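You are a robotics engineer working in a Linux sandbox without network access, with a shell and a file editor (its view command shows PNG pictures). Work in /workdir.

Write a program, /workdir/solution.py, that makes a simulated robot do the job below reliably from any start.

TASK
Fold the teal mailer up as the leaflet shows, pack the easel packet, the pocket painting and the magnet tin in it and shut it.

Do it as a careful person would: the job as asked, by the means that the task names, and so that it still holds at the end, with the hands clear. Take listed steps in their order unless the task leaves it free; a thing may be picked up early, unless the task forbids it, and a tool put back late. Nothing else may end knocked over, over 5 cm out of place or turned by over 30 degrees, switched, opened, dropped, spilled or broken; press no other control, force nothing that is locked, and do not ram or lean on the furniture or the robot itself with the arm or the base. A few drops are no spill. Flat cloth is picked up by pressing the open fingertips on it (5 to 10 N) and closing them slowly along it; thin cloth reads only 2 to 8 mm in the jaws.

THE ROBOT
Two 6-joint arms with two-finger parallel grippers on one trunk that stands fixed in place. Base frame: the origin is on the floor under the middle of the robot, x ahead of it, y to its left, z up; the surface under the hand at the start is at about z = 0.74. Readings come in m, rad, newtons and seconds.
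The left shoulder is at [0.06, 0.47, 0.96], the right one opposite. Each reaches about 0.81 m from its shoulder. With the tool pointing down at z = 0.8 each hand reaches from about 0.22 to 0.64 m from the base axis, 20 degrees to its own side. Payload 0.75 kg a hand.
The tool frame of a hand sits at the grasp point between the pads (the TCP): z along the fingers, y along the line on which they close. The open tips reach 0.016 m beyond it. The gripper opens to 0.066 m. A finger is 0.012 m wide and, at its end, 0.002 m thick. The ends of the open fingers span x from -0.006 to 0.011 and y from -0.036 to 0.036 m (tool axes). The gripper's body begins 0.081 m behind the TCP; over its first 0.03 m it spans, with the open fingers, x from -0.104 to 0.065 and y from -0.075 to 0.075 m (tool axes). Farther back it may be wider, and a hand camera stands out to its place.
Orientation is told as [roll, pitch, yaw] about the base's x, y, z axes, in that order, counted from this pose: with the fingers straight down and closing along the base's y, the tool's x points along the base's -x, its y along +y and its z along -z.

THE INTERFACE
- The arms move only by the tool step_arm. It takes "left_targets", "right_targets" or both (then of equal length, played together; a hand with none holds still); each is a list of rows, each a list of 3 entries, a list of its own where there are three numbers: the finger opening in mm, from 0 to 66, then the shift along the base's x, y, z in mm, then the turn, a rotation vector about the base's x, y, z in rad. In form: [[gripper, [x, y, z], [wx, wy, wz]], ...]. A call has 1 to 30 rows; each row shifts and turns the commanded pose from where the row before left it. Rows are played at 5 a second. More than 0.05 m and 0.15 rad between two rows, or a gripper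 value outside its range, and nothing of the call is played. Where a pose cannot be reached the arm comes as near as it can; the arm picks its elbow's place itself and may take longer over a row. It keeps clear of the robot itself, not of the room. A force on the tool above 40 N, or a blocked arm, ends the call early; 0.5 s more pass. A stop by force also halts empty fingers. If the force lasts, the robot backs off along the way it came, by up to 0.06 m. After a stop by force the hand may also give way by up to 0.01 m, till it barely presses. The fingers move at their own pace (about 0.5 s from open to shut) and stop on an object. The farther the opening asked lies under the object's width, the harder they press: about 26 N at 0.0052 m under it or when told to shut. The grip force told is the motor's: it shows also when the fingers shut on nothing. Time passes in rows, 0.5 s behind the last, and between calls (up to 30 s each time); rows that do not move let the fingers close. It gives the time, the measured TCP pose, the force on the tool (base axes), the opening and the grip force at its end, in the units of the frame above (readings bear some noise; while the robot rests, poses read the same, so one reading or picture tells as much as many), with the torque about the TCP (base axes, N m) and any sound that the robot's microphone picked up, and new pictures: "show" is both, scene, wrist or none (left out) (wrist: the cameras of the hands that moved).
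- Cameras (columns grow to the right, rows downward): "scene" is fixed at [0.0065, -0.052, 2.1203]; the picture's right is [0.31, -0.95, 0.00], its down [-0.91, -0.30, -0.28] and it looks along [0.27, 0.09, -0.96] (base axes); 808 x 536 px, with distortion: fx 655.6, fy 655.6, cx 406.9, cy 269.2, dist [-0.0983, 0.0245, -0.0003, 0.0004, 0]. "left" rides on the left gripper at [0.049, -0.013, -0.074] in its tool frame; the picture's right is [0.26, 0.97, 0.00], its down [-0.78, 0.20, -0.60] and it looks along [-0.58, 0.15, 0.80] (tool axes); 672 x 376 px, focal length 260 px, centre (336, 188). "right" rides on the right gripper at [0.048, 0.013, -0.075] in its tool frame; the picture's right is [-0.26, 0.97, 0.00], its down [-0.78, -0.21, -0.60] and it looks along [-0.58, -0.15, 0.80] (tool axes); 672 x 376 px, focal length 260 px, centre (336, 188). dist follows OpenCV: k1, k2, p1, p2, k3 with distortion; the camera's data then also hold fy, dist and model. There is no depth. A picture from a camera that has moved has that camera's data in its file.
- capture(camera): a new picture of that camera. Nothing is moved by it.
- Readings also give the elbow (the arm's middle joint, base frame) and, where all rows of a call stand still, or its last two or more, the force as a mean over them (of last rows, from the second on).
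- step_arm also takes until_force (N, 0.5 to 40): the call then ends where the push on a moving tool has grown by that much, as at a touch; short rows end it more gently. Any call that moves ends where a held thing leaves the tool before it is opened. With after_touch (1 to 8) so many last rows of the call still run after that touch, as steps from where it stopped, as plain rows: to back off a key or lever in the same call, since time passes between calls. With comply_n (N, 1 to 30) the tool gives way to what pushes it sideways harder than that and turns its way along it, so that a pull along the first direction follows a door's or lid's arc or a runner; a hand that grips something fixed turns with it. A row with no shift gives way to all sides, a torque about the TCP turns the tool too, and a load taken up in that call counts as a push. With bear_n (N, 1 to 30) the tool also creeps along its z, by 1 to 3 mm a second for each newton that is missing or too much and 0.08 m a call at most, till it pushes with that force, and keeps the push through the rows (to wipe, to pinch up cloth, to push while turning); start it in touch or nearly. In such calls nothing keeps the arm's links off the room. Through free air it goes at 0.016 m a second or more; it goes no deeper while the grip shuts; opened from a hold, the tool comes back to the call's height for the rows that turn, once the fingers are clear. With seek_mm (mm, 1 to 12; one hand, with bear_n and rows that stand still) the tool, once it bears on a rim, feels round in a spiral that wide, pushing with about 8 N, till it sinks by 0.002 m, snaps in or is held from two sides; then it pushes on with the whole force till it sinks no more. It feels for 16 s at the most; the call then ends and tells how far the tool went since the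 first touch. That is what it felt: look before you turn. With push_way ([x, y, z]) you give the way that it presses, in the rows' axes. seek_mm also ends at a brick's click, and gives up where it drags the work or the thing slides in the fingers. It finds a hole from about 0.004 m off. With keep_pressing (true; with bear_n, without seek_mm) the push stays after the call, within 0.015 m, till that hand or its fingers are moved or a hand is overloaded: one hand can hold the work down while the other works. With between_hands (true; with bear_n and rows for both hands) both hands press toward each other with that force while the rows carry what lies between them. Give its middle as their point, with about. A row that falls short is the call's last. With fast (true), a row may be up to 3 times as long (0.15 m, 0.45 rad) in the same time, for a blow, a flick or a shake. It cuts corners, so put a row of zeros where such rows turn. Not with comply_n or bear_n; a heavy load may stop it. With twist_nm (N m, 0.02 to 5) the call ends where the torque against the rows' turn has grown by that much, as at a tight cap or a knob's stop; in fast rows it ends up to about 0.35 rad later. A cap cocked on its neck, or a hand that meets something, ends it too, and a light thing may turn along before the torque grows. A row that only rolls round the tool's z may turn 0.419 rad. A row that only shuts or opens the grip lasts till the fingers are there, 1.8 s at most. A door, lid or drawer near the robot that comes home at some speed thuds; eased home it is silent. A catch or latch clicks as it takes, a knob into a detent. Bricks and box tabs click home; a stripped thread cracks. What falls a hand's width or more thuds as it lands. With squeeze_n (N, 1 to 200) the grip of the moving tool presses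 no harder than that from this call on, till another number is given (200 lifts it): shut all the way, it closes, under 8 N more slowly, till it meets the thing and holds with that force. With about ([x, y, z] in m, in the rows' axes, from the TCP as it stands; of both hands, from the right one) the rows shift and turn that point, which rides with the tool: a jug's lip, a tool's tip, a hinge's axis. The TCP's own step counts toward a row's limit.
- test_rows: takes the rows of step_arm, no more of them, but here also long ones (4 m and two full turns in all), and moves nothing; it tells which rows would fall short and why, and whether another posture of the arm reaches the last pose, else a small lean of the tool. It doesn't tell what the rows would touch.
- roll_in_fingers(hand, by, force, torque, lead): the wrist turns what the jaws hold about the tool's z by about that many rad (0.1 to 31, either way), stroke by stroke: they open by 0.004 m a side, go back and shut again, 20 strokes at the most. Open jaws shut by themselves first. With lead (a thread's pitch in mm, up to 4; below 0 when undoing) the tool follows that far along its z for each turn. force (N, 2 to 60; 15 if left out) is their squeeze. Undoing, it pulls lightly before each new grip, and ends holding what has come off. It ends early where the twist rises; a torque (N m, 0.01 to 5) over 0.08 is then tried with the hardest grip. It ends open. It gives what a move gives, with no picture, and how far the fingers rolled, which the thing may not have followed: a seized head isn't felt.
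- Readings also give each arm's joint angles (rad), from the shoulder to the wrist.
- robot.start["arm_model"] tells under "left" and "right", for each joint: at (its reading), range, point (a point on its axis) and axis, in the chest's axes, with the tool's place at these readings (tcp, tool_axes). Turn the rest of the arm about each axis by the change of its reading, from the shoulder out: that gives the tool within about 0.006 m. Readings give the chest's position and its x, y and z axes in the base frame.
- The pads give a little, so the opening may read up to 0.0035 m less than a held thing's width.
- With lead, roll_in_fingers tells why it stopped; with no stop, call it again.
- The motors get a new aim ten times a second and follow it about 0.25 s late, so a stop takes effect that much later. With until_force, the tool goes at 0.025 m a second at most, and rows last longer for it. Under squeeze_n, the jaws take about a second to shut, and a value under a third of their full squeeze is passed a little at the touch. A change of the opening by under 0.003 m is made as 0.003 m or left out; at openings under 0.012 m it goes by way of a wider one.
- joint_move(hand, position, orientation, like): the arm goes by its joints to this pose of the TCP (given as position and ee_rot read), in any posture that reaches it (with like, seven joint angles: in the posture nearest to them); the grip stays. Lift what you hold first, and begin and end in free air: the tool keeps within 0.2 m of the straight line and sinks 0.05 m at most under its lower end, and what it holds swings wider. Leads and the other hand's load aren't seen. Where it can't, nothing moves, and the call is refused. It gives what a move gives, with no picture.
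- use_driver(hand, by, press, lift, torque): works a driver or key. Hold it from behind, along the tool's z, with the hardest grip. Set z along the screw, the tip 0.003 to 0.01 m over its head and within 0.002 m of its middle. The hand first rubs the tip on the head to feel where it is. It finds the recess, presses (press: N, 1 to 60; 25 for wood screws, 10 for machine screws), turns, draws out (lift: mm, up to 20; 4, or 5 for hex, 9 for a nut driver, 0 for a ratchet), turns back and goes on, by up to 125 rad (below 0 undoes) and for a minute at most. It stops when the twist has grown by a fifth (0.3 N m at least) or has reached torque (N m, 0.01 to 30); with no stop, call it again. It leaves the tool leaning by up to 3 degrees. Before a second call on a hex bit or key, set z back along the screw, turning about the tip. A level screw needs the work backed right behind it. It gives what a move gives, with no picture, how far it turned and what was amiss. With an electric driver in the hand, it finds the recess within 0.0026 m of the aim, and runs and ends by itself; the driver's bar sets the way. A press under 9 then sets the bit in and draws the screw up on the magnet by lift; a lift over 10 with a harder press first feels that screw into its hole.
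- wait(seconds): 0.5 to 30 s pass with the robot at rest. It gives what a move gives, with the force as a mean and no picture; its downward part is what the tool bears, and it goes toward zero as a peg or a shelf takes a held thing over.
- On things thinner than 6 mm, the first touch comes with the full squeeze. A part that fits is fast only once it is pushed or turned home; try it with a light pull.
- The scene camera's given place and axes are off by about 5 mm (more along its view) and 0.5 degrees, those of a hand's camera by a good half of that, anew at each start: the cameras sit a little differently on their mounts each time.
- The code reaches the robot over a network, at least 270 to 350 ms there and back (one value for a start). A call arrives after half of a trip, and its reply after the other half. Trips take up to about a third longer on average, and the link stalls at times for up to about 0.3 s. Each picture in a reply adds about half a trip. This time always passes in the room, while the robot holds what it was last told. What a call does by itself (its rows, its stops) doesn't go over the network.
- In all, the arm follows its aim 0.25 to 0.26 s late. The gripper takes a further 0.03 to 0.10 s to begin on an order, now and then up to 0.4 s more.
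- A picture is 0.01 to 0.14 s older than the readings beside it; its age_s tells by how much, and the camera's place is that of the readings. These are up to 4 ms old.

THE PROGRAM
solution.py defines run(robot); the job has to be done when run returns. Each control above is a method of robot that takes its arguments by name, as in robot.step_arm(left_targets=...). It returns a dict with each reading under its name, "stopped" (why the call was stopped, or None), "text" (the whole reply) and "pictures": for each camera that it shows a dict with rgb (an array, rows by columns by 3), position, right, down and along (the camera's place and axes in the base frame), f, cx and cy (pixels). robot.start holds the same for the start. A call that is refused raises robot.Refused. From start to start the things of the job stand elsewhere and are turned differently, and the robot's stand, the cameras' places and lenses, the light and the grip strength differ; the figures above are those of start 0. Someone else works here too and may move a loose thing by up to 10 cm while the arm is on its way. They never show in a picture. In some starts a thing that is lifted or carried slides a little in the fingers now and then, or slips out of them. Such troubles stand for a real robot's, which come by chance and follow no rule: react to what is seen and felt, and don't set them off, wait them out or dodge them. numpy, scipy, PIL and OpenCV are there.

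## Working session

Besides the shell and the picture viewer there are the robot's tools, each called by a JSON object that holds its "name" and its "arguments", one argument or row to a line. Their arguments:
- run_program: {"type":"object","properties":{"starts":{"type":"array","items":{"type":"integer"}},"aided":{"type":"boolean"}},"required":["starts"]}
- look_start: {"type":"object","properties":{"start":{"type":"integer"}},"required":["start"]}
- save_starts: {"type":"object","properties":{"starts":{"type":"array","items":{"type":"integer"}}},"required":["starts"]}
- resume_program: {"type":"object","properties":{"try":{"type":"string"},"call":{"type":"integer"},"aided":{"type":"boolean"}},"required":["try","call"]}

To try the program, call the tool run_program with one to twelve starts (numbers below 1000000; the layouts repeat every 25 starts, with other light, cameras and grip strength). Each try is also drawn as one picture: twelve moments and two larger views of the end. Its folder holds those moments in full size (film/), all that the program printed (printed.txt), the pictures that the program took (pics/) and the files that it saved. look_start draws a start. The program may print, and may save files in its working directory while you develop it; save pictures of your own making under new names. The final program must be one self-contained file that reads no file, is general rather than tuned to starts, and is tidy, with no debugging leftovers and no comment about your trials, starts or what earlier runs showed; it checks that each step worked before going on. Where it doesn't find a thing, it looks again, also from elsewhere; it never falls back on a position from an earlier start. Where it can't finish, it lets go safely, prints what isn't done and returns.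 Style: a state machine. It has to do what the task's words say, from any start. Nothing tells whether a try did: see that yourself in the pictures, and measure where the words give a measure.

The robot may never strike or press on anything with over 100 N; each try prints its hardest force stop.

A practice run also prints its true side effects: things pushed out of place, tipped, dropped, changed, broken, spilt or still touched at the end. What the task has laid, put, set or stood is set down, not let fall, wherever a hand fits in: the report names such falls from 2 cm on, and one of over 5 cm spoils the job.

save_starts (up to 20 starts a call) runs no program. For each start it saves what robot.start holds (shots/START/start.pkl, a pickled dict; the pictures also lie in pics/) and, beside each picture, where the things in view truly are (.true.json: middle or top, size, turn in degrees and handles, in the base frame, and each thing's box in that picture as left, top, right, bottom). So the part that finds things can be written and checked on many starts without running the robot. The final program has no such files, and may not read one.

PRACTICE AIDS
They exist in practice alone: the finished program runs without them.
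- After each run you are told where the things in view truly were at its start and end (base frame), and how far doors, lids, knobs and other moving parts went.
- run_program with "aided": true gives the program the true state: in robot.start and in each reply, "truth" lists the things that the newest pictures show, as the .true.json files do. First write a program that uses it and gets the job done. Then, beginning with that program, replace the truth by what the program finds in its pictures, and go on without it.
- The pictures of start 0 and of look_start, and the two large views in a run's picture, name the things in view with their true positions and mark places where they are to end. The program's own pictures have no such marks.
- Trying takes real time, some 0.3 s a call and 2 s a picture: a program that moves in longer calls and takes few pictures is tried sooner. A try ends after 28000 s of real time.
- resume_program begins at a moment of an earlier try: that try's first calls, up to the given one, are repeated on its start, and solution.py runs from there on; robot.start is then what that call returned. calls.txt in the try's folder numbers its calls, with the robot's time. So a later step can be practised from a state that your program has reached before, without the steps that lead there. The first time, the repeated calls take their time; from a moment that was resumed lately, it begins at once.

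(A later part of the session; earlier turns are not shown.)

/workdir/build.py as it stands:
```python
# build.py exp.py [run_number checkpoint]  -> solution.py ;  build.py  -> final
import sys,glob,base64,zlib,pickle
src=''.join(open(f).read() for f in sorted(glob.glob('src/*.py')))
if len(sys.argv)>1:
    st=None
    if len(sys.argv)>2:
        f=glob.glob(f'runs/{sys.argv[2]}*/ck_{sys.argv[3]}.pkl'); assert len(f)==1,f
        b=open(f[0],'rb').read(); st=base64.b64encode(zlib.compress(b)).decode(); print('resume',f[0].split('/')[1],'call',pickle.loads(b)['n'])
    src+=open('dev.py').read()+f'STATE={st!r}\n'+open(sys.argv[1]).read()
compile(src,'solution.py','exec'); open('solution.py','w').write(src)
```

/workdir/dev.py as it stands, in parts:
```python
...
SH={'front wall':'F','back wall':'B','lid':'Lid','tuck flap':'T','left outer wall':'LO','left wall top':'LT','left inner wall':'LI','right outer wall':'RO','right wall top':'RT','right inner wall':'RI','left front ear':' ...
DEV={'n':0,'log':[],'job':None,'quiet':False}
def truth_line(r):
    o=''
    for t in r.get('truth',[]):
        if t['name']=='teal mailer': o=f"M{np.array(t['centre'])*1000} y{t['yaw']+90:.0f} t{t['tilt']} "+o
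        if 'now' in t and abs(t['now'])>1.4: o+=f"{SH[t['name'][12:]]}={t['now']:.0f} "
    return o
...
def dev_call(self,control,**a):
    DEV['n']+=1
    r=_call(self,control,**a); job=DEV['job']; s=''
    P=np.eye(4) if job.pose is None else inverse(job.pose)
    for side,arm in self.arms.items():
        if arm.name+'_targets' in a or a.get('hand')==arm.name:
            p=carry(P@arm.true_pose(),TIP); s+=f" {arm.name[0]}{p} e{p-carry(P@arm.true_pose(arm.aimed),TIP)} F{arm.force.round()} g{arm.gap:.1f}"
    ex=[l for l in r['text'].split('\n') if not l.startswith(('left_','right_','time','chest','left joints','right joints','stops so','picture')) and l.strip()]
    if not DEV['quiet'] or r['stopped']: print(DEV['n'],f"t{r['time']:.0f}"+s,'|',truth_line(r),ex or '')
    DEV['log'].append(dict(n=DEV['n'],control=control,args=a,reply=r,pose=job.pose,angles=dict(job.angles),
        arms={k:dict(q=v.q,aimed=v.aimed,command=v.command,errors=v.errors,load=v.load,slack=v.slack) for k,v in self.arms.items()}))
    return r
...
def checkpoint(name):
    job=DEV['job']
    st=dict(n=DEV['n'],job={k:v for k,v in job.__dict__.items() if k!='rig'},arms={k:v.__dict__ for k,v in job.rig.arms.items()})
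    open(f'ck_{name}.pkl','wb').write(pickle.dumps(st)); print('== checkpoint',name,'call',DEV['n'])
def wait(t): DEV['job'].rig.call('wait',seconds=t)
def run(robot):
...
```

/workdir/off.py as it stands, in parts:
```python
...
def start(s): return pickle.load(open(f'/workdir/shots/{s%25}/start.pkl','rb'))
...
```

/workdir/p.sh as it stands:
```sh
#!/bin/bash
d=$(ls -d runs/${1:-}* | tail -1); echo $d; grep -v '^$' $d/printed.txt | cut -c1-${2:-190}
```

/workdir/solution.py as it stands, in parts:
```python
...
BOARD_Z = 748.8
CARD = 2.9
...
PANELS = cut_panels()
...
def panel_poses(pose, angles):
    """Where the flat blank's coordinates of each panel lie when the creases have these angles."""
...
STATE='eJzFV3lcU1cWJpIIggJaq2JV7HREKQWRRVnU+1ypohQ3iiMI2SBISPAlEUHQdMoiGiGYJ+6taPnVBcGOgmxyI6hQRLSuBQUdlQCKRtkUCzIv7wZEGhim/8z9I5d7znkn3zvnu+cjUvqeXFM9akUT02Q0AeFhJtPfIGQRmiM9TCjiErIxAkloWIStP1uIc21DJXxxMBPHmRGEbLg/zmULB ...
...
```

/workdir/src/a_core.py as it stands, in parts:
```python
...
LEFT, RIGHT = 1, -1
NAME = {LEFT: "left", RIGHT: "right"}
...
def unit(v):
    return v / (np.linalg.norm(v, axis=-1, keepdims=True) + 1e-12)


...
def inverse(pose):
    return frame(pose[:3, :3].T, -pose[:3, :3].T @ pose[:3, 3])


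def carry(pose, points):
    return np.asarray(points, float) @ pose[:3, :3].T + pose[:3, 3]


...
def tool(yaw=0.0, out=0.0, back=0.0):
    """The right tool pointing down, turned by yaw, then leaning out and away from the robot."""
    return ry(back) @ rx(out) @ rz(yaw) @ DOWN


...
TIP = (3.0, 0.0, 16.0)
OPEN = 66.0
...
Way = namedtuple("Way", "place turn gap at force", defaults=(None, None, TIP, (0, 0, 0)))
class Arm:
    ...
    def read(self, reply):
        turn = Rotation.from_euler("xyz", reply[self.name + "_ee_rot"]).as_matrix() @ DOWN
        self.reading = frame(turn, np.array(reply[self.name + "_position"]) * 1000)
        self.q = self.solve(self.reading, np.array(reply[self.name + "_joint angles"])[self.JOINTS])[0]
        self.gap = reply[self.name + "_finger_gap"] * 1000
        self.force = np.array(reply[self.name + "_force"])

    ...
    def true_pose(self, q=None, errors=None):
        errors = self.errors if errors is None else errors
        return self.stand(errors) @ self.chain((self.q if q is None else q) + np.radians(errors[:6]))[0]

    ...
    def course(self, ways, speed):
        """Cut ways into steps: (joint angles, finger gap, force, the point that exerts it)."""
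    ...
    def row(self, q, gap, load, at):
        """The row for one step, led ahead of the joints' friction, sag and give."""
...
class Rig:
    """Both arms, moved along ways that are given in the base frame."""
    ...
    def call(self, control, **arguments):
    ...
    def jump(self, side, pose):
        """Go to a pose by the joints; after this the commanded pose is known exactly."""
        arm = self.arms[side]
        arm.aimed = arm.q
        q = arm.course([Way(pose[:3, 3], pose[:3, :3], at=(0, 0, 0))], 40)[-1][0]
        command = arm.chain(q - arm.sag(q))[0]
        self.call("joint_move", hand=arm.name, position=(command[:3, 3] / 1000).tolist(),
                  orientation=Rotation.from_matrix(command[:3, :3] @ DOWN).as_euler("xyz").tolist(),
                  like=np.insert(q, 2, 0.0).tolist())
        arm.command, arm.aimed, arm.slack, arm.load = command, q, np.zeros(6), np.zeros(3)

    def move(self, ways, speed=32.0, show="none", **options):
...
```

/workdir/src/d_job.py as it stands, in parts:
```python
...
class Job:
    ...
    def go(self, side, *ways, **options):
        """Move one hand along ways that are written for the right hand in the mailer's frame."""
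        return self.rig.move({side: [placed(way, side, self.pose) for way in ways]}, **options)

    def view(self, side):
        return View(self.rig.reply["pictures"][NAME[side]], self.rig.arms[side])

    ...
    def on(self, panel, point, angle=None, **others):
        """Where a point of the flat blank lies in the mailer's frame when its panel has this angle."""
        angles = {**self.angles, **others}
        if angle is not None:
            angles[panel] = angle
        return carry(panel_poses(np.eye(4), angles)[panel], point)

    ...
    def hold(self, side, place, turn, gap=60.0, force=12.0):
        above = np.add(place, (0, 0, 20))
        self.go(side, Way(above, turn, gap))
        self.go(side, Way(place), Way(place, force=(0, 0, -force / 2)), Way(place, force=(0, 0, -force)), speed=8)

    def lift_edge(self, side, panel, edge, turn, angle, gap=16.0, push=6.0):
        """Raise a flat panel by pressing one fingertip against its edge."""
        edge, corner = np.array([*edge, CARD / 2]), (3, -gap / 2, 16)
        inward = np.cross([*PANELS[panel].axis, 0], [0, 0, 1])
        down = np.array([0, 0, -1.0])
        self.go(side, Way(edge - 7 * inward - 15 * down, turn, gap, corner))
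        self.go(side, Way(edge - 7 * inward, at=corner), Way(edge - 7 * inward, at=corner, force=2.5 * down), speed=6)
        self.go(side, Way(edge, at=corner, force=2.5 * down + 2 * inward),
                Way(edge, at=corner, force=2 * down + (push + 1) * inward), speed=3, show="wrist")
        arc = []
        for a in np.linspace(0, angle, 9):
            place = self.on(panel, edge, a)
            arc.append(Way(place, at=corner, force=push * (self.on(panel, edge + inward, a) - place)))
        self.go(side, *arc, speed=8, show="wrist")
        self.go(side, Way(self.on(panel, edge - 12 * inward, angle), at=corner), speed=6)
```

```bash
cd /workdir && cat mont.py && cat > pv.py <<'E'
# pv.py run call[:cam] ... -> v/a.png
import sys,pickle,glob,cv2,numpy as np
f=glob.glob(f'/workdir/runs/{sys.argv[1]}*/log.pkl')[0]; L={e['n']:e for e in pickle.load(open(f,'rb'))}
ims=[]
for a in sys.argv[2:]:
    n,*c=a.split(':'); P=L[int(n)]['reply']['pictures']
    for k in P:
        if c and k[0] not in c[0]: continue
        im=P[k]['rgb'].copy()
        if len(c)>1:
            x,y,w=map(int,c[1].split(',')); h=w*376//672; im=im[max(0,y-h//2):y+h//2,max(0,x-w//2):x+w//2]
        im=cv2.resize(im,(672,376),interpolation=cv2.INTER_CUBIC); cv2.putText(im,f'{n} {k}',(5,18),0,.6,(255,0,0),2); ims.append(im)
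if len(ims)%2 and len(ims)>1: ims.append(ims[0]*0)
out=ims[0] if len(ims)==1 else np.vstack([np.hstack(ims[i:i+2]) for i in range(0,len(ims),2)])
cv2.imwrite('/workdir/v/a.png',out[...,::-1])
E
python pv.py 011 22 22:r:336,200,224 23; cat runs/005*/printed.txt | grep -v '^$' | cut -c1-200 | tail -22
```

```text
import sys, cv2, numpy as np
def mont(ims, cols, out, scale=1.0):
    ims=[cv2.imread(i) if isinstance(i,str) else i for i in ims]
    h=max(i.shape[0] for i in ims); w=max(i.shape[1] for i in ims)
    rows=(len(ims)+cols-1)//cols
    M=np.zeros((rows*h,cols*w,3),np.uint8)
    for k,i in enumerate(ims):
        r,c=divmod(k,cols); M[r*h:r*h+i.shape[0],c*w:c*w+i.shape[1]]=i
    if scale!=1: M=cv2.resize(M,None,fx=scale,fy=scale,interpolation=cv2.INTER_AREA if scale<1 else cv2.INTER_CUBIC)
    cv2.imwrite(out,M)
if __name__=='__main__':
    mont(sys.argv[4:],int(sys.argv[2]),sys.argv[1],float(sys.argv[3]))
13  r t 17.3 cmd [   0. -260.   -8.] is [  -0.5 -260.8    0.6] F [-1.4, -1.8, 8.0] g65.5 | M[ 1. -2.  1.] 1.0 0  
14  r t 19.3 cmd [   0. -245.   -5.] is [   0.6 -251.5    0.7] F [-2.5, -7.0, 8.5] g65.9 | M[ 1. -2.  1.] 1.0 0  
15  r t 20.7 cmd [   0. -240.   -5.] is [  -1.7 -243.9    0.7] F [-2.5, -1.4, 1.2] g66.0 | M[ 1. -2.  1.] 1.0 0  
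16  r t 21.9 cmd [   0. -235.   -5.] is [  -1.3 -238.9    0.7] F [-2.8, -3.1, 2.7] g65.9 | M[ 1. -2.  1.] 1.0 0  
17  r t 23.2 cmd [   0. -230.   -5.] is [   0.1 -234.9    0.8] F [-2.6, -4.9, 4.9] g65.9 | M[ 1. -2.  1.] 1.0 0  
18  r t 24.4 cmd [   0. -225.   -5.] is [   3.1 -234.9    1.1] F [-1.3, -7.9, 7.9] g66.0 | M[ 1. -2.  1.] 1.0 0  
19  r t 25.6 cmd [   0. -220.   -5.] is [   7.1 -234.7    0.9] F [-2.8, -13.0, 10.0] g66.0 | M[ 1. -2.  1.] 1.0 0  
20  r t 27.0 cmd [   0.  -219.9   -0.4] is [   6.3 -234.8    0.9] F [-0.2, -11.7, 6.3] g66.0 | M[ 1. -2.  1.] 1.0 0  
21  r t 28.2 cmd [   0.  -219.7    4.2] is [   3.6 -234.7    0.9] F [2.6, -10.4, -3.4] g66.0 | M[ 1. -2.  1.] 1.0 0  
22  r t 29.5 cmd [   0.  -219.3    8.8] is [   3.2 -234.7    4.9] F [1.3, -9.4, -5.2] g66.0 | M[ 1. -2.  1.] 1.0 0 RI=1 RT=1 RO=1  
23  r t 30.7 cmd [   0.  -218.4   15.6] is [   3.8 -233.7   12.3] F [1.2, -8.7, -2.8] g66.0 | M[ 1. -2.  1.] 1.0 0 RI=5 RT=4  
24  r t 31.9 cmd [   0.  -217.1   22.4] is [   4. -232.   20.] F [1.7, -8.6, -3.0] g66.0 | M[ 1. -2.  1.] 1.0 0 RI=7 RT=7  
25  r t 33.7 cmd [   0.  -214.9   31.4] is [   4.1 -228.8   29.5] F [1.9, -7.5, -1.4] g66.0 | M[ 1. -2.  1.] 1.0 0 RI=11 RT=11  
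26  r t 35.1 cmd [   0.  -212.    40.1] is [   3.9 -224.    39.1] F [2.2, -5.8, -2.9] g66.0 | M[ 1. -2.  1.] 1.0 0 RI=16 RT=15  
27  r t 36.5 cmd [   0.  -207.6   50.8] is [   3.4 -218.5   48.9] F [1.6, -4.4, -1.9] g66.0 | M[ 1. -2.  1.] 0.0 0 RI=18 RT=18 RO=2  
28  r t 38.0 cmd [   0.  -202.3   61. ] is [   3.2 -212.2   59. ] F [1.9, -2.9, -2.7] g66.0 | M[ 1. -2.  1.] 0.0 0 RI=21 RT=21 RO=4  
29  r t 40.3 cmd [   0.  -189.1   79.8] is [  -4.3 -191.9   76.7] F [-0.3, -0.8, -3.6] g66.0 | M[ 1. -3.  1.] 0.0 0 RI=4 RT=4  
30  r t 42.3 cmd [   0.  -172.8   96.1] is [  -3.2 -177.2   92.2] F [0.4, -0.6, -2.8] g66.0 | M[ 1. -3.  1.] 0.0 0 RT=4 RI=4  
31  r t 44.3 cmd [   0. -260.  130.] is [   1.  -257.7  132. ] F [3.3, 1.5, -2.2] g66.0 | M[ 1. -3.  1.] 0.0 0 RI=4  
32 wait 46.5 M[ 1. -3.  1.] 0.0 0 RI=4 
33 wait 52.3 M[ 2. -3.  1.] 0.0 0 RI=4 
34 wait 73.1 M[ 2. -4.  1.] 0.0 0 RI=4 
```

View /workdir/v/a.png

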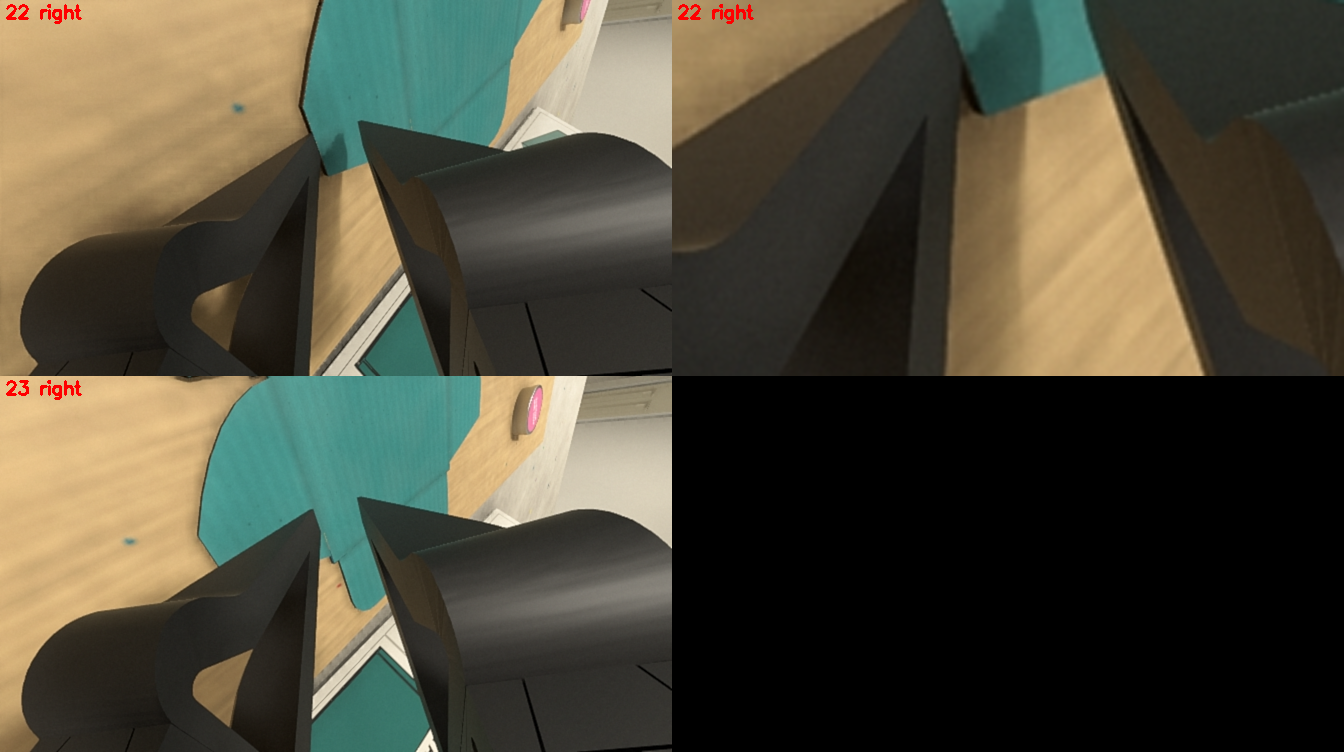

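```bash
cd /workdir && cat > e.py <<'E'
def experiment(job):
    job.hold(LEFT,(160,-45,2.9),tool(90,35))
    checkpoint('hold')
    for out in (45,60):
        R=tool(0,out); c=(3,-8,16); e=np.array([185,-137.4,1.45])
        job.go(RIGHT,Way((185,-160,60),R,16),Way(e+[0,-8,12],at=c))
        job.go(RIGHT,Way(e+[0,-8,0],at=c),speed=5)
        job.go(RIGHT,Way(e+[0,-8,0],at=c,force=(0,0,-4)),speed=5)
        job.go(RIGHT,Way(e,at=c,force=(0,2,-4)),speed=3)
        job.go(RIGHT,Way(e,at=c,force=(0,5,-4)),speed=3)
        job.go(RIGHT,Way(e,at=c,force=(0,8,-4)),speed=3,show='wrist')
        job.go(RIGHT,Way(e,at=c,force=(0,8,0)),speed=3)
        for a in (2,5,10,20,35,50):
            p=job.on('right wing',e,a)
            job.go(RIGHT,Way(p,at=c,force=8*(job.on('right wing',e+[0,1,0],a)-p)),speed=5,show='wrist' if a==5 else 'none')
        job.go(RIGHT,Way(job.on('right wing',e-[0,12,0],a),at=c),speed=5)
E
python build.py e.py 010 cal
```

```text
resume 010_start22 call 16
```

{"name": "resume_program", "arguments": {
  "try": "010_start22",
  "call": 16,
  "aided": true
}}

```text
start 22: the program ran to its end; ended at 90 s after 30 calls; force stops 0; side effects: order box lid is still touched; picture: runs/012_start22/film.png
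truly, at the start (base frame, m): teal mailer middle [0.333, -0.018, 0.75], turned -90.0 degrees; easel packet middle [0.39, -0.38, 0.757], turned 93.0 degrees; teal mailer inside top [0.337, -0.018, 0.752], turned -90.0 degrees; pocket painting middle [0.419, 0.272, 0.757], turned -141.0 degrees; magnet tin middle [0.556, 0.252, 0.757], turned -159.0 degrees; teal mailer right wall top middle [0.334, -0.179, 0.75], turned to -0.0 degrees (shut 90.0, open 0.0); teal mailer right outer wall middle [0.334, -0.141, 0.75], turned to 0.0 degrees (shut 90.0, open 0.0); teal mailer right inner wall middle [0.335, -0.216, 0.75], turned to -0.0 degrees (shut 90.0, open 0.0); teal mailer right back ear middle [0.421, -0.126, 0.75], turned to 0.0 degrees (shut 90.0, open 0.0); teal mailer right front ear middle [0.247, -0.128, 0.75], turned to -0.0 degrees (shut 90.0, open 0.0); teal mailer right lid wing middle [0.509, -0.119, 0.75], turned to 0.0 degrees (shut 90.0, open 0.0); teal mailer back wall middle [0.422, -0.017, 0.75], turned to -0.0 degrees (shut 90.0, open 0.0); packing board middle [0.413, -0.017, 0.744], turned -90.0 degrees; teal mailer left inner wall middle [0.331, 0.18, 0.75], turned to -0.0 degrees (shut 90.0, open 0.0); teal mailer left wall top middle [0.332, 0.143, 0.75], turned to -0.0 degrees (shut 90.0, open 0.0); teal mailer left outer wall middle [0.332, 0.105, 0.75], turned to 0.0 degrees (shut 90.0, open 0.0)
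truly, at the end (base frame, m): teal mailer middle [0.335, -0.02, 0.751], turned -89.0 degrees; easel packet middle [0.391, -0.38, 0.757], turned 93.0 degrees; pocket painting middle [0.419, 0.272, 0.757], turned -141.0 degrees; magnet tin middle [0.556, 0.252, 0.757], turned -159.0 degrees; teal mailer lid middle [0.51, -0.016, 0.75], turned to 0.0 degrees (shut 90.0, open 0.0); teal mailer left lid wing middle [0.508, 0.087, 0.751], turned to 0.1 degrees (shut 90.0, open 0.0); teal mailer right lid wing middle [0.512, -0.116, 0.76], turned to 23.0 degrees (shut 90.0, open 0.0); teal mailer back wall middle [0.423, -0.018, 0.75], turned to -0.0 degrees (shut 90.0, open 0.0); teal mailer left back ear middle [0.419, 0.091, 0.751], turned to 0.1 degrees (shut 90.0, open 0.0); packing board middle [0.413, -0.017, 0.744], turned -89.0 degrees; teal mailer tuck flap middle [0.593, -0.014, 0.751], turned to 0.0 degrees (shut 90.0, open 0.0); teal mailer right back ear middle [0.424, -0.127, 0.751], turned to 0.0 degrees (shut 90.0, open 0.0); teal mailer left outer wall middle [0.332, 0.103, 0.75], turned to 0.0 degrees (shut 90.0, open 0.0); teal mailer right outer wall middle [0.338, -0.143, 0.751], turned to -0.0 degrees (shut 90.0, open 0.0); teal mailer right wall top middle [0.338, -0.181, 0.751], turned to -0.0 degrees (shut 90.0, open 0.0); teal mailer left wall top middle [0.331, 0.141, 0.751], turned to -0.0 degrees (shut 90.0, open 0.0)
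truly, parts that move: teal mailer right wall top turns from 90 (shut) to 0 (open) degrees: -0 at the start, -0 to -0 on the way, -0 at the end; teal mailer right outer wall turns from 90 (shut) to 0 (open) degrees: 0 at the start, 0 to 0 on the way, -0 at the end; teal mailer right inner wall turns from 90 (shut) to 0 (open) degrees: -0 at the start, -0 to -0 on the way, -0 at the end; teal mailer right back ear turns from 90 (shut) to 0 (open) degrees: 0 at the start, 0 to 0 on the way, 0 at the end; teal mailer right front ear turns from 90 (shut) to 0 (open) degrees: -0 at the start, -0 to -0 on the way, -0 at the end; teal mailer right lid wing turns from 90 (shut) to 0 (open) degrees: 0 at the start, 0 to 50.7 on the way, 23 at the end; teal mailer back wall turns from 90 (shut) to 0 (open) degrees: -0 at the start, -0 to -0 on the way, -0 at the end; teal mailer left inner wall turns from 90 (shut) to 0 (open) degrees: -0 at the start, -0 to -0 on the way, -0 at the end
-15.4  23.4   3.9] F[ 4.  0. -3.] g16.4 | M[335. -20. 751.] y1 t0 RW=24  
43 t86 r[ 166.2 -108.    25.9] e[-18.8  21.8  -3.1] F[ 5.  1. -5.] g16.4 | M[335. -20. 751.] y1 t0 RW=28  
44 t87 r[ 166.4 -104.5   33.5] e[-18.6  18.   -9.5] F[ 5.  1. -6.] g16.6 | M[335. -20. 751.] y1 t0 RW=40  
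45 t89 r[ 169.5 -100.6   40.4] e[-15.5  11.2 -14.2] F[-1. -2. -6.] g16.7 | M[335. -20. 751.] y1 t0 RW=51  
46 t90 r[ 182.7 -119.8   62.3] e[-2.3 -0.2 -1.6] F[ 5.  2. -4.] g16.3 | M[335. -20. 751.] y1 t0 RW=23
```

```bash
cd /workdir && ./p.sh
```

```text
runs/012_start22
17 t50 l[158.3  47.2  20.9] e[-1.7  2.2 -2. ] F[-5.  5.  2.] g60.0 | M[333. -18. 750.] y0 t0  
18 t52 l[162.6  44.3   6.2] e[ 2.6 -0.7  3.3] F[-0.  3. 16.] g60.3 | M[333. -18. 751.] y0 t0  
== checkpoint hold call 18
19 t55 r[ 187.1 -139.8   18.5] e[ 2.1 -0.1 -0.6] F[-4. -2.  3.] g16.3 | M[333. -19. 751.] y0 t0  
20 t56 r[ 189.3 -139.5    8.9] e[4.3 0.3 1.8] F[-2. -1.  3.] g16.3 | M[333. -19. 751.] y0 t0  
21 t57 r[ 189.1 -139.3    8. ] e[4.1 0.5 0.9] F[-2. -2.  5.] g16.1 | M[333. -19. 751.] y0 t0  
22 t59 r[ 190.1 -134.9    7.7] e[ 5.1 -3.2  0.6] F[-3. -4.  6.] g15.9 | M[333. -19. 751.] y0 t0  
23 t60 r[ 188.7 -132.2    8.1] e[ 3.7 -0.5  1. ] F[-2. -8.  5.] g16.3 | M[333. -19. 751.] y0 t0  
24 t61 r[ 188.5 -131.8    8.3] e[ 3.5 -0.1  1.2] F[ -4. -11.   7.] g16.7 | M[333. -19. 751.] y0 t0  
25 t62 r[ 188.7 -131.4    8.4] e[3.7 0.3 1.3] F[ -4. -11.   3.] g17.2 | M[334. -19. 751.] y1 t0  
26 t63 r[ 187.1 -131.1    8.8] e[ 2.1  0.6 -0.4] F[ 6. -8. -4.] g17.2 | M[334. -19. 751.] y1 t0  
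27 t64 r[ 183.8 -131.3   10.8] e[-1.2  0.2 -1.6] F[ 7. -6. -4.] g17.2 | M[334. -19. 751.] y1 t0 RW=2  
28 t65 r[ 183.6 -130.7   14.4] e[-1.4  0.1 -3.2] F[ 5. -7. -4.] g17.2 | M[334. -19. 751.] y1 t0 RW=4  
29 t67 r[ 183.6 -129.    23.2] e[-1.4 -0.9 -4.5] F[ 4. -7. -3.] g17.0 | M[334. -19. 751.] y1 t0 RW=13  
30 t69 r[ 184.5 -122.1   39.3] e[-0.5 -1.3 -2.4] F[-2. -9.  0.] g16.9 | M[334. -20. 750.] y1 t0 RW=30  
31 t70 r[ 184.6 -111.5   52.4] e[-0.4 -1.4 -1. ] F[-2. -7.  2.] g16.5 | M[334. -20. 750.] y1 t0 RW=46  
32 t72 r[ 183.2 -117.2   58.7] e[-1.8  0.7 -3.9] F[ 4.  1. -4.] g16.3 | M[334. -20. 751.] y1 t0 RW=19  
33 t74 r[ 187.8 -140.9   21.1] e[2.8 0.5 0.8] F[-6. -3.  6.] g16.3 | M[334. -20. 751.] y1 t0 RW=19  
34 t75 r[ 191.1 -140.    22.2] e[ 6.1  1.4 13.8] F[-17.  -9.  23.] g16.3 | M[334. -20. 751.] y1 t0 RW=19  
35 t76 r[ 190.7 -140.    21.8] e[ 5.8  1.4 13.4] F[-19.  -8.  27.] g16.3 | M[335. -20. 750.] y1 t0 RW=19  
36 t77 r[ 192.9 -139.7   21.4] e[ 7.9 -6.3 13. ] F[-20. -14.  28.] g16.3 | M[335. -20. 750.] y1 t0 RW=19  
37 t78 r[ 194.6 -138.6   22. ] e[ 9.6 -5.2 13.6] F[-17. -14.  25.] g16.3 | M[335. -20. 750.] y1 t0 RW=19  
38 t80 r[ 195.5 -137.5   21.8] e[10.5 -4.1 13.5] F[-13. -16.  25.] g16.3 | M[335. -20. 750.] y1 t0 RW=19  
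39 t81 r[ 196.2 -132.5   23. ] e[11.2  0.9 14.6] F[ -6. -12.  15.] g16.3 | M[335. -20. 750.] y1 t0 RW=19  
40 t82 r[ 182.7 -119.    22.2] e[-2.3 14.4 11.7] F[ 6. -4.  3.] g16.4 | M[335. -20. 751.] y1 t0 RW=20  
41 t83 r[ 177.7 -116.2   21.9] e[-7.2 17.   8.2] F[ 6. -1.  0.] g16.4 | M[335. -20. 751.] y1 t0 RW=20  
42 t84 r[ 169.6 -109.    22.8] e[-15.4  23.4   3.9] F[ 4.  0. -3.] g16.4 | M[335. -20. 751.] y1 t0 RW=24  
43 t86 r[ 166.2 -108.    25.9] e[-18.8  21.8  -3.1] F[ 5.  1. -5.] g16.4 | M[335. -20. 751.] y1 t0 RW=28  
44 t87 r[ 166.4 -104.5   33.5] e[-18.6  18.   -9.5] F[ 5.  1. -6.] g16.6 | M[335. -20. 751.] y1 t0 RW=40  
45 t89 r[ 169.5 -100.6   40.4] e[-15.5  11.2 -14.2] F[-1. -2. -6.] g16.7 | M[335. -20. 751.] y1 t0 RW=51  
46 t90 r[ 182.7 -119.8   62.3] e[-2.3 -0.2 -1.6] F[ 5.  2. -4.] g16.3 | M[335. -20. 751.] y1 t0 RW=23  
```

```bash
cd /workdir && python - <<'E'
s=open('dev.py').read()
a=s.index("    DEV['log'].append("); b=s.index("def wait(t)")
s=s[:a]+'''    DEV['log'].append(dict(n=DEV['n'],control=control,args=a,reply=r,state=snapshot()))
    return r
Rig.call=dev_call
def snapshot():
    job=DEV['job']
    return pickle.dumps(dict(n=DEV['n'],job={k:v for k,v in job.__dict__.items() if k!='rig'},arms={k:v.__dict__ for k,v in job.rig.arms.items()}))
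def checkpoint(name):
    open(f'ck_{name}.pkl','wb').write(snapshot()); print('== checkpoint',name,'call',DEV['n'])
'''+s[b:]
open('dev.py','w').write(s)
s=open('src/a_core.py').read()
s=s.replace('''        self.call("joint_move", hand''','''        arm.command, arm.aimed, arm.slack, arm.load = command, q, np.zeros(6), np.zeros(3)
        self.call("joint_move", hand''').replace('''tolist())
        arm.command, arm.aimed, arm.slack, arm.load = command, q, np.zeros(6), np.zeros(3)
''','''tolist())
''')
open('src/a_core.py','w').write(s)
E
cat > build.py <<'E'
# build.py exp.py [run_number checkpoint|call]  -> solution.py ;  build.py  -> final
import sys,glob,base64,zlib,pickle
def state(run,ck):
    d=glob.glob(f'runs/{run}*'); assert len(d)==1,d
    if ck.isdigit(): b=[e['state'] for e in pickle.load(open(d[0]+'/log.pkl','rb')) if e['n']==int(ck)][0]
    else: b=open(f'{d[0]}/ck_{ck}.pkl','rb').read()
    print('resume',d[0][5:],'call',pickle.loads(b)['n']); return b
if __name__=='__main__':
    src=''.join(open(f).read() for f in sorted(glob.glob('src/*.py')))
    if len(sys.argv)>1:
        st=base64.b64encode(zlib.compress(state(*sys.argv[2:4]))).decode() if len(sys.argv)>2 else None
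        src+=open('dev.py').read()+f'STATE={st!r}\n'+open(sys.argv[1]).read()
    compile(src,'solution.py','exec'); open('solution.py','w').write(src)
E
cat > dry.py <<'E'
# kinematic dry run of solution.py (built with a STATE): reach + clearances per move
import sys,os
exec(open('/workdir/solution.py').read())
def boxpts(x,y,z,st=7):
    g=[np.linspace(a,b,max(2,int(abs(b-a)/st)+1)) for a,b in (x,y,z)]
    P=np.stack(np.meshgrid(*g,indexing='ij'),-1); m=np.zeros(P.shape[:3],bool); m[[0,-1]]=1; m[:,[0,-1]]=1; m[:,:,[0,-1]]=1
    return P[m]
def parts(side,gap):
    f=[]
    for z in np.arange(-10,-71,-5.):
        x0=np.interp(z,[-70,-55,-50,16],[-20,-20,-27,-1.4]); x1=np.interp(z,[-70,-55,-45,-33,16],[20,20,28,18,7.5])
        o=np.interp(z,[-70,-50,-29,16],[25,25,19.5,2]); i=np.interp(z,[-50,16],[6.5,0])
        f+=[(x,s*(gap/2+y),z) for x in np.linspace(x0,x1,5) for y in (i,(i+o)/2,o) for s in (1,-1)]
    return dict(fing=np.array(f),**BODY[side])
BODY={s:dict(rail=boxpts((-28,28),(-75,75),(-98,-72)),d405=boxpts((-115,-60),(-24,24),(-138,-92)),cam=boxpts((40,65),(-s*13-18,-s*13+18),(-95,-70)),wrist=boxpts((-30,30),(-30,30),(-220,-98),12)) for s in (1,-1)}
def panel_dist(P,pose,outline):
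    L=carry(inverse(pose),P); a=outline; b=np.roll(a,-1,0); d=b-a
    t=np.clip(((L[:,None,:2]-a)*d).sum(2)/(d*d).sum(1),0,1); e=np.linalg.norm(L[:,None,:2]-a-t[...,None]*d,axis=2).min(1)
    x,y=L[:,:1],L[:,1:2]; ins=(((a[:,1]>y)!=(b[:,1]>y))&(x<d[:,0]*(y-a[:,1])/(d[:,1]+1e-9)+a[:,0])).sum(1)%2==1
    return np.hypot(np.where(ins,0,e),np.maximum(abs(L[:,2]-1.45)-1.45,0)).min()
def dry_move(self,ways,speed=32.,show='none',**o):
    job=DEV['job']; C={s:self.arms[s].course(ways[s],speed) for s in ways}; n=max(map(len,C.values())); near={}; Q={s:[] for s in C}
    def note(k,d,lim):
        if d<lim: near[k]=min(near.get(k,99),round(float(d)))
    PP=panel_poses(job.pose,job.angles)
    for i in range(n):
        for s in C: self.arms[s].row(*C[s][min(i,len(C[s])-1)]); self.arms[s].q=self.arms[s].aimed; self.arms[s].gap=self.arms[s].gap_aimed; Q[s].append(self.arms[s].q)
        G={s:{k:carry(a.true_pose(),v) for k,v in parts(s,a.gap_aimed).items()} for s,a in self.arms.items()}
        from scipy.spatial import cKDTree
        note('hands',cKDTree(np.vstack(list(G[1].values()))).query(np.vstack(list(G[-1].values())))[0].min(),35)
        for s in C:
            for k,P in G[s].items():
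                note(k+'/board',P[:,2].min()-BOARD_Z,8 if k=='fing' else 20); note(k+'/plate',np.maximum(P[:,0]-178,P[:,2]-836).min(),15)
                for name,p in PANELS.items():
                    if name not in DEV.get('skip',()): note(k+'/'+name,panel_dist(P,PP[name],p.outline),3 if k=='fing' else 10)
    DEV['n']+=1
    print(DEV['n'],n,*[f"{NAME[s][0]}{carry(inverse(job.pose)@self.arms[s].true_pose(),TIP).round()} el{min(q[2] for q in Q[s]):.2f} wr{min(q[4] for q in Q[s]):.2f}-{max(q[4] for q in Q[s]):.2f} ro{Q[s][-1][5]:.1f}" for s in C],near or '')
    return self.reply
def dry_call(self,c,**a):
    for arm in self.arms.values(): arm.q=arm.aimed
    return self.reply
Rig.move=dry_move; Rig.call=dry_call; DEV['dry']=True
def checkpoint(n): print('==',n)
class R: start=pickle.load(open('/workdir/shots/22/start.pkl','rb'))
if __name__=='__main__':
    os.chdir('/tmp'); run(R)
E
python - <<'E'
s=open('/workdir/src/d_job.py').read()
s=s[:s.index("    def lift_edge")]+'''    def lift_edge(self, side, panel, edge, turn, angle, gap=OPEN, push=8.0):
        """Raise a flat panel by pressing one fingertip against its edge."""
        edge, corner = np.array([*edge, CARD / 2]), (3, -gap / 2, 16)
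        inward = np.cross([*PANELS[panel].axis, 0], [0, 0, 1])
        down = np.array([0, 0, -1.0])
        self.go(side, Way(edge - 8 * inward - 15 * down, turn, gap, corner))
        self.go(side, Way(edge - 8 * inward, at=corner), Way(edge - 8 * inward, at=corner, force=4 * down), speed=6)
        self.go(side, Way(edge, at=corner, force=4 * down + 2 * inward), Way(edge, at=corner, force=4 * down + 5 * inward),
                Way(edge, at=corner, force=3 * down + push * inward), speed=3)
        arc = []
        for a in np.linspace(0, angle, 9):
            place = self.on(panel, edge, a)
            arc.append(Way(place, at=corner, force=push * (self.on(panel, edge + inward, a) - place)))
        self.go(side, *arc, speed=5, show="wrist")
        self.go(side, Way(self.on(panel, edge - 12 * inward, angle), at=corner), speed=6)

    def fork(self, panel, point, angles, heading, gap=5.0):
        """The way to a point of a panel with a finger on each side of it, pointing about along heading."""
        pose = panel_poses(np.eye(4), {**self.angles, **angles})[panel]
        across = pose[:3, 2]
        along = unit(heading - across * (across @ heading))
        return Way(carry(pose, (*point, CARD / 2)), np.c_[np.cross(across, along), across, along], gap)
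'''
open('/workdir/src/d_job.py','w').write(s)
E
cat > e.py <<'E'
def experiment(job):
    job.hold(LEFT,(0,-110,2.9),tool(90,25))
    R=tool(0,45); ear='right back ear'
    job.go(RIGHT,Way((85,-160,70),R))
    job.lift_edge(RIGHT,ear,(85,-135.2),R,60)
    c=(3,-33,16)
    job.go(RIGHT,Way((88,-148,12),at=c),Way((88,-130,6),at=c),speed=10)
    h=np.array([0,.6,-.8]); p=(90,-108)
    job.go(RIGHT,Way(job.on(ear,(*p,0),45),at=c),speed=8,show='wrist')
    for g in (45,25,12): job.go(RIGHT,Way(job.on(ear,(*p,0),45),gap=g,at=(3,-g/2,16)),speed=5)
    job.go(RIGHT,job.fork(ear,p,{ear:45},h),show='wrist')
    for b,w in ((10,50),(20,50),(35,50),(50,45),(65,35),(80,15),(90,0),(100,0),(110,0)):
        job.angles.update({'back':b})
        job.go(RIGHT,job.fork(ear,p,{ear:w},h),speed=8,show='both' if b in(35,90) else 'none')
    for b in (100,90,80):
        job.angles.update({'back':b})
        job.go(RIGHT,job.fork(ear,p,{ear:0},h,5 if b>85 else 40),speed=8)
    job.go(RIGHT,job.fork(ear,(130,-160),{ear:0},h,40),show='both')
    wait(5)
E
python build.py e.py 010 cal; python dry.py | grep -v '^$'
```

```text
resume 010_start22 call 16
17 9 l[ -0. 110.  23.] el1.89 wr0.52-1.07 ro-1.3 
18 5 l[  0. 110.   3.] el1.89 wr0.48-0.50 ro-1.3 
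19 10 r[  85. -160.   70.] el1.94 wr0.80-1.13 ro-0.5 
20 2 r[  85. -120.   40.] el1.87 wr0.73-0.76 ro-0.5 
21 4 r[  85. -120.   25.] el1.87 wr0.72-0.73 ro-0.6 
22 5 r[  85. -112.   25.] el1.85 wr0.71-0.72 ro-0.6 
23 17 r[ 85. -87.  68.] el1.80 wr0.71-0.72 ro-0.4 
24 2 r[ 85. -93.  79.] el1.81 wr0.73-0.74 ro-0.3 
25 8 r[  88. -107.   29.] el1.82 wr0.71-0.74 ro-0.5 
26 4 r[ 90. -79.  40.] el1.76 wr0.70-0.71 ro-0.4 
27 3 r[ 90. -86.  33.] el1.77 wr0.70-0.70 ro-0.5 
28 3 r[ 90. -93.  26.] el1.78 wr0.70-0.70 ro-0.5 
29 2 r[ 90. -98.  21.] el1.80 wr0.70-0.70 ro-0.5 
30 1 r[  90. -101.   18.] el1.80 wr0.70-0.70 ro-0.6 
31 2 r[  86. -100.   25.] el1.78 wr0.66-0.68 ro-0.5 
32 1 r[  82. -100.   30.] el1.79 wr0.65-0.65 ro-0.5 
33 2 r[  73. -100.   37.] el1.81 wr0.61-0.63 ro-0.5 
34 2 r[  65. -101.   39.] el1.84 wr0.57-0.59 ro-0.7 
35 3 r[  57. -104.   40.] el1.88 wr0.54-0.56 ro-1.0 {'fing/right back ear': 3}
36 4 r[  54. -107.   38.] el1.92 wr0.54-0.58 ro-1.6 {'fing/right back ear': 0, 'rail/right wing': 1, 'd405/right wing': 9, 'fing/right wing': 0, 'd405/flap': 3}
37 3 r[  54. -108.   37.] el1.92 wr0.59-0.60 ro-1.9 {'fing/right back ear': 1, 'fing/right wing': 1, 'rail/right wing': 0, 'd405/flap': 3, 'd405/right wing': 8}
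38 2 r[  48. -108.   37.] el1.99 wr0.43-0.51 ro-2.2 {'fing/right back ear': 0, 'fing/right wing': 0, 'rail/right wing': 0, 'd405/flap': 6, 'd405/right wing': 8}
39 2 r[  42. -108.   35.] el2.11 wr0.36-0.37 ro-2.9 {'fing/right back ear': 0, 'fing/right wing': 0, 'rail/right wing': 0, 'd405/flap': 9, 'd405/right wing': 9}
40 2 r[  48. -108.   37.] el2.05 wr0.37-0.43 ro-2.2 {'fing/right back ear': 0, 'fing/right wing': 0, 'rail/right wing': 0, 'd405/flap': 7, 'd405/right wing': 8}
41 2 r[  54. -108.   37.] el1.92 wr0.51-0.60 ro-1.9 {'fing/right back ear': 0, 'fing/right wing': 0, 'rail/right wing': 0, 'd405/flap': 6, 'd405/right wing': 8}
42 2 r[  60. -108.   37.] el1.79 wr0.70-0.80 ro-1.7 {'rail/right wing': 0, 'd405/flap': 6, 'd405/right wing': 8}
43 3 r[  67. -160.   76.] el1.81 wr0.83-0.90 ro-1.7 
```

```bash
cd /workdir && sed -i 's/h=np.array(\[0,.6,-.8\]); p=(90,-108)/h=np.array([0,.8,-.6]); p=(88,-110)/; s/(130,-160)/(120,-160)/' e.py && python build.py e.py 010 cal; python dry.py | grep -v '^$' | tail -13
```

```text
resume 010_start22 call 16
36 4 r[  54. -109.   36.] el2.08 wr0.53-0.69 ro-2.2 {'fing/right back ear': 0}
37 3 r[  54. -110.   35.] el2.01 wr0.72-0.79 ro-2.4 {'fing/right back ear': 1}
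38 2 r[  48. -110.   35.] el2.06 wr0.74-0.76 ro-2.8 {'fing/right back ear': 0}
Traceback (most recent call last):
  File "<string>", line 609, in run
  File "<string>", line 627, in experiment
  File "<string>", line 508, in go
  File "/workdir/dry.py", line 22, in dry_move
    job=DEV['job']; C={s:self.arms[s].course(ways[s],speed) for s in ways}; n=max(map(len,C.values())); near={}; Q={s:[] for s in C}
                         ~~~~~~~~~~~~~~~~~~~^^^^^^^^^^^^^^^
  File "<string>", line 200, in course
  File "<string>", line 183, in joints_for
Trouble: a pose is out of the right arm's reach
```

{"name": "resume_program", "arguments": {
  "try": "010_start22",
  "call": 16,
  "aided": true
}}

```text
start 22: the program ran to its end; ended at 86 s after 22 calls; force stops 0; side effects: order box left side is still touched; picture: runs/013_start22/film.png
truly, at the start (base frame, m): teal mailer middle [0.333, -0.018, 0.75], turned -90.0 degrees; easel packet middle [0.39, -0.38, 0.757], turned 93.0 degrees; teal mailer inside top [0.337, -0.018, 0.752], turned -90.0 degrees; pocket painting middle [0.419, 0.272, 0.757], turned -141.0 degrees; magnet tin middle [0.556, 0.252, 0.757], turned -159.0 degrees; teal mailer right wall top middle [0.334, -0.179, 0.75], turned to -0.0 degrees (shut 90.0, open 0.0); teal mailer right outer wall middle [0.334, -0.141, 0.75], turned to 0.0 degrees (shut 90.0, open 0.0); teal mailer right inner wall middle [0.335, -0.216, 0.75], turned to -0.0 degrees (shut 90.0, open 0.0); teal mailer right back ear middle [0.421, -0.126, 0.75], turned to 0.0 degrees (shut 90.0, open 0.0); teal mailer right front ear middle [0.247, -0.128, 0.75], turned to -0.0 degrees (shut 90.0, open 0.0); teal mailer right lid wing middle [0.509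, -0.119, 0.75], turned to 0.0 degrees (shut 90.0, open 0.0); teal mailer back wall middle [0.422, -0.017, 0.75], turned to -0.0 degrees (shut 90.0, open 0.0); packing board middle [0.413, -0.017, 0.744], turned -90.0 degrees; teal mailer left inner wall middle [0.331, 0.18, 0.75], turned to -0.0 degrees (shut 90.0, open 0.0); teal mailer left wall top middle [0.332, 0.143, 0.75], turned to -0.0 degrees (shut 90.0, open 0.0); teal mailer left outer wall middle [0.332, 0.105, 0.75], turned to 0.0 degrees (shut 90.0, open 0.0)
truly, at the end (base frame, m): teal mailer middle [0.337, -0.02, 0.75], turned -88.0 degrees; easel packet middle [0.39, -0.38, 0.757], turned 93.0 degrees; teal mailer inside top [0.341, -0.019, 0.752], turned -88.0 degrees; pocket painting middle [0.419, 0.271, 0.757], turned -141.0 degrees; magnet tin middle [0.556, 0.252, 0.757], turned -159.0 degrees; teal mailer left outer wall middle [0.333, 0.103, 0.75], turned to -0.0 degrees (shut 90.0, open 0.0); teal mailer left wall top middle [0.332, 0.141, 0.75], turned to 0.1 degrees (shut 90.0, open 0.0); teal mailer right outer wall middle [0.34, -0.142, 0.751], turned to -0.0 degrees (shut 90.0, open 0.0); teal mailer right back ear middle [0.427, -0.126, 0.751], turned to -0.0 degrees (shut 90.0, open 0.0); teal mailer right wall top middle [0.342, -0.18, 0.751], turned to -0.0 degrees (shut 90.0, open 0.0); teal mailer left inner wall middle [0.331, 0.178, 0.751], turned to -0.0 degrees (shut 90.0, open 0.0); teal mailer left back ear middle [0.42, 0.092, 0.75], turned to 0.0 degrees (shut 90.0, open 0.0); teal mailer left front ear middle [0.246, 0.087, 0.75], turned to 0.0 degrees (shut 90.0, open 0.0); teal mailer right inner wall middle [0.343, -0.218, 0.751], turned to -0.0 degrees (shut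 90.0, open 0.0); teal mailer right front ear middle [0.253, -0.131, 0.751], turned to -0.0 degrees (shut 90.0, open 0.0); packing board middle [0.413, -0.018, 0.744], turned -89.0 degrees
truly, parts that move: teal mailer right wall top turns from 90 (shut) to 0 (open) degrees: -0 at the start, -0 to -0 on the way, -0 at the end; teal mailer right outer wall turns from 90 (shut) to 0 (open) degrees: 0 at the start, 0 to 0 on the way, -0 at the end; teal mailer right inner wall turns from 90 (shut) to 0 (open) degrees: -0 at the start, -0 to -0 on the way, -0 at the end; teal mailer right back ear turns from 90 (shut) to 0 (open) degrees: 0 at the start, 0 to 0.7 on the way, -0 at the end; teal mailer right front ear turns from 90 (shut) to 0 (open) degrees: -0 at the start, -0 to -0 on the way, -0 at the end; teal mailer right lid wing turns from 90 (shut) to 0 (open) degrees: 0 at the start, 0 to 0 on the way, 0 at the end; teal mailer back wall turns from 90 (shut) to 0 (open) degrees: -0 at the start, -0 to -0 on the way, -0 at the end; teal mailer left inner wall turns from 90 (shut) to 0 (open) degrees: -0 at the start, -0 to -0 on the way, -0 at the end
^^^^^^^^^^^^^^^^^^^^^^^^^^^^^^^^^^^^^^^^^^^^^^^^^^^^^^^^^^^^^^^^^^
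  File "solution.py", line 249, in move
    courses = {side: self.arms[side].course(ways[side], speed) for side in ways}
                     ~~~~~~~~~~~~~~~~~~~~~~^^^^^^^^^^^^^^^^^^^
  File "solution.py", line 200, in course
    q = self.joints_for(pose, q)
  File "solution.py", line 183, in joints_for
    raise Trouble(f"a pose is out of the {self.name} arm's reach")
<run_path>.Trouble: a pose is out of the right arm's reach
```

```bash
cd /workdir && ./p.sh
```

```text
runs/013_start22
17 t49 l[ -0.1 110.8  21.2] e[-0.1  0.8 -1.7] F[-2.  3.  2.] g60.0 | M[333. -18. 750.] y0 t0  
18 t51 l[  1.8 108.7   5.4] e[ 1.8 -1.3  2.5] F[-3.  6. 23.] g60.1 | M[333. -20. 750.] y0 t0  
19 t54 r[  86.4 -160.3   69.2] e[ 1.4 -0.3 -0.8] F[-4. -1.  2.] g66.0 | M[333. -20. 750.] y0 t0  
20 t55 r[  86.3 -120.6   38.8] e[ 1.3 -0.7 -1. ] F[-3. -2.  1.] g66.0 | M[333. -20. 750.] y0 t0  
21 t57 r[  88.  -119.8   25.6] e[3.  0.  0.8] F[-5. -3. 10.] g65.5 | M[333. -20. 750.] y0 t0  
22 t58 r[  91.1 -112.1   26.2] e[ 6.1 -0.2  1.4] F[ -2. -11.   7.] g66.0 | M[335. -19. 750.] y1 t0  
23 t63 r[ 77.6 -81.7  62.6] e[-7.4  5.  -5.6] F[ 1. -0. -3.] g66.0 | M[336. -19. 750.] y2 t0  
24 t64 r[ 83.7 -93.2  77.3] e[-1.3 -0.5 -1.3] F[ 4.  2. -3.] g66.0 | M[336. -19. 750.] y2 t0  
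25 t66 r[  91.6 -108.6   28.6] e[ 3.6 -1.9 -0.7] F[-4. -2.  4.] g66.0 | M[336. -19. 750.] y2 t0  
26 t68 r[ 90.6 -79.4  43.5] e[2.6 0.9 2.1] F[-1. -1. -3.] g66.0 | M[336. -19. 750.] y2 t0  
27 t70 r[ 86.6 -87.6  31.9] e[-1.4  0.2 -2.1] F[1. 2. 3.] g45.0 | M[337. -19. 750.] y2 t0  
28 t71 r[ 86.3 -94.7  25.1] e[-1.7  0.2 -1.9] F[1. 1. 1.] g25.0 | M[337. -19. 750.] y2 t0  
29 t72 r[ 86.2 -99.   20. ] e[-1.8  0.4 -2.3] F[0. 1. 2.] g12.0 | M[337. -19. 750.] y2 t0  
30 t74 r[  85.7 -102.9   16.9] e[-2.3 -0.2 -2.2] F[1. 1. 2.] g6.0 | M[337. -19. 750.] y2 t0  
31 t75 r[  85.1 -102.5   25. ] e[ 0.9 -1.4 -1.2] F[ 4.  2. -4.] g6.0 | M[337. -19. 750.] y2 t0  
32 t77 r[  80.5 -102.9   29.9] e[ 1.1 -1.8 -1.2] F[ 4.  2. -4.] g6.0 | M[337. -19. 750.] y2 t0  
33 t78 r[  71.3 -102.3   35.4] e[ 0.4 -1.3 -1.3] F[ 4.  3. -3.] g6.0 | M[337. -19. 750.] y2 t0  
34 t80 r[  63.1 -103.8   37.5] e[ 0.8 -1.1 -1.4] F[ 4.  2. -3.] g6.0 | M[337. -19. 750.] y2 t0  
35 t81 r[  54.6 -105.6   37.5] e[-0.8 -0.1 -0.8] F[0. 2. 1.] g6.0 | M[337. -19. 750.] y2 t0  
36 t83 r[  55.2 -108.5   35.2] e[ 1.7  0.7 -0.9] F[-3. -1.  2.] g6.0 | M[337. -19. 750.] y2 t0  
37 t84 r[  55.1 -109.1   34.2] e[ 1.1  0.9 -1.2] F[-4. -1.  2.] g6.0 | M[337. -19. 750.] y2 t0  
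38 t86 r[  48.1 -110.7   34.3] e[ 0.  -0.7 -0.6] F[ 4.  1. -4.] g6.0 | M[337. -20. 750.] y2 t0  
   ~~~~~~~~~~^^^^^
  File "solution.py", line 627, in experiment
    job.go(RIGHT,job.fork(ear,p,{ear:w},h),speed=8,show='both' if b in(35,90) else 'none')
    ~~~~~~^^^^^^^^^^^^^^^^^^^^^^^^^^^^^^^^^^^^^^^^^^^^^^^^^^^^^^^^^^^^^^^^^^^^^^^^^^^^^^^^
  File "solution.py", line 508, in go
    return self.rig.move({side: [placed(way, side, self.pose) for way in ways]}, **options)
           ~~~~~~~~~~~~~^^^^^^^^^^^^^^^^^^^^^^^^^^^^^^^^^^^^^^^^^^^^^^^^^^^^^^^^^^^^^^^^^^^
  File "solution.py", line 249, in move
    courses = {side: self.arms[side].course(ways[side], speed) for side in ways}
                     ~~~~~~~~~~~~~~~~~~~~~~^^^^^^^^^^^^^^^^^^^
  File "solution.py", line 200, in course
    q = self.joints_for(pose, q)
  File "solution.py", line 183, in joints_for
    raise Trouble(f"a pose is out of the {self.name} arm's reach")
<run_path>.Trouble: a pose is out of the right arm's reach
```

```bash
cd /workdir && cat >> dev.py <<'E'
def truth(name):
    for t in DEV['job'].rig.reply.get('truth',[]):
        if SH.get(t['name'][12:])==name: return t['now']
def tip(side,at=TIP):
    job=DEV['job']; return carry(inverse(job.pose)@job.rig.arms[side].true_pose(),at)
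E
cat > e.py <<'E'
def experiment(job):
    job.hold(LEFT,(88,-45,2.9),tool(90,30),gap=50,force=14)
    ear='right back ear'; DEV['quiet']=True
    job.go(RIGHT,Way((85,-160,70),tool(0,45)))
    for out,gap,push,sp,dn in ((45,60,8,1,3),(45,60,8,5,3),(45,60,8,2,3),(45,66,8,5,3),(45,60,4,1,3),(45,60,4,5,3),(30,60,8,1,3),(30,60,8,5,3),(30,60,4,5,3),(20,60,8,5,3),(20,60,4,5,3),(30,30,2.5,2,3),(30,30,6,10,3),(52,60,5,2,3),(30,0,5,2,3)):
        R=tool(0,out); c=(3,-gap/2,16); e=np.array([85,-135.2,1.0]); y=np.array([0,1.,0]); z=np.array([0,0,1.])
        job.go(RIGHT,Way(e-8*y+10*z,R,gap,c),Way(e-8*y,at=c),Way(e-8*y,at=c,force=-dn*z),speed=6)
        job.go(RIGHT,Way(e,at=c,force=2*y-dn*z),Way(e,at=c,force=(push+2)/2*y-dn*z),Way(e,at=c,force=push*y-dn*z),speed=3)
        p0=tip(RIGHT,c); g0=job.rig.arms[RIGHT].gap
        job.go(RIGHT,*[Way(job.on(ear,e,a),at=c,force=push*(job.on(ear,e+y,a)-job.on(ear,e,a))) for a in (0,7.5,15)],speed=sp)
        print((out,gap,push,sp),p0,'g%.1f'%g0,tip(RIGHT,c),'g%.1f'%job.rig.arms[RIGHT].gap,truth_line(job.rig.reply))
        job.go(RIGHT,Way(job.on(ear,e-10*y,15),at=c),speed=6)
E
python build.py e.py 010 cal
```

```text
resume 010_start22 call 16
```

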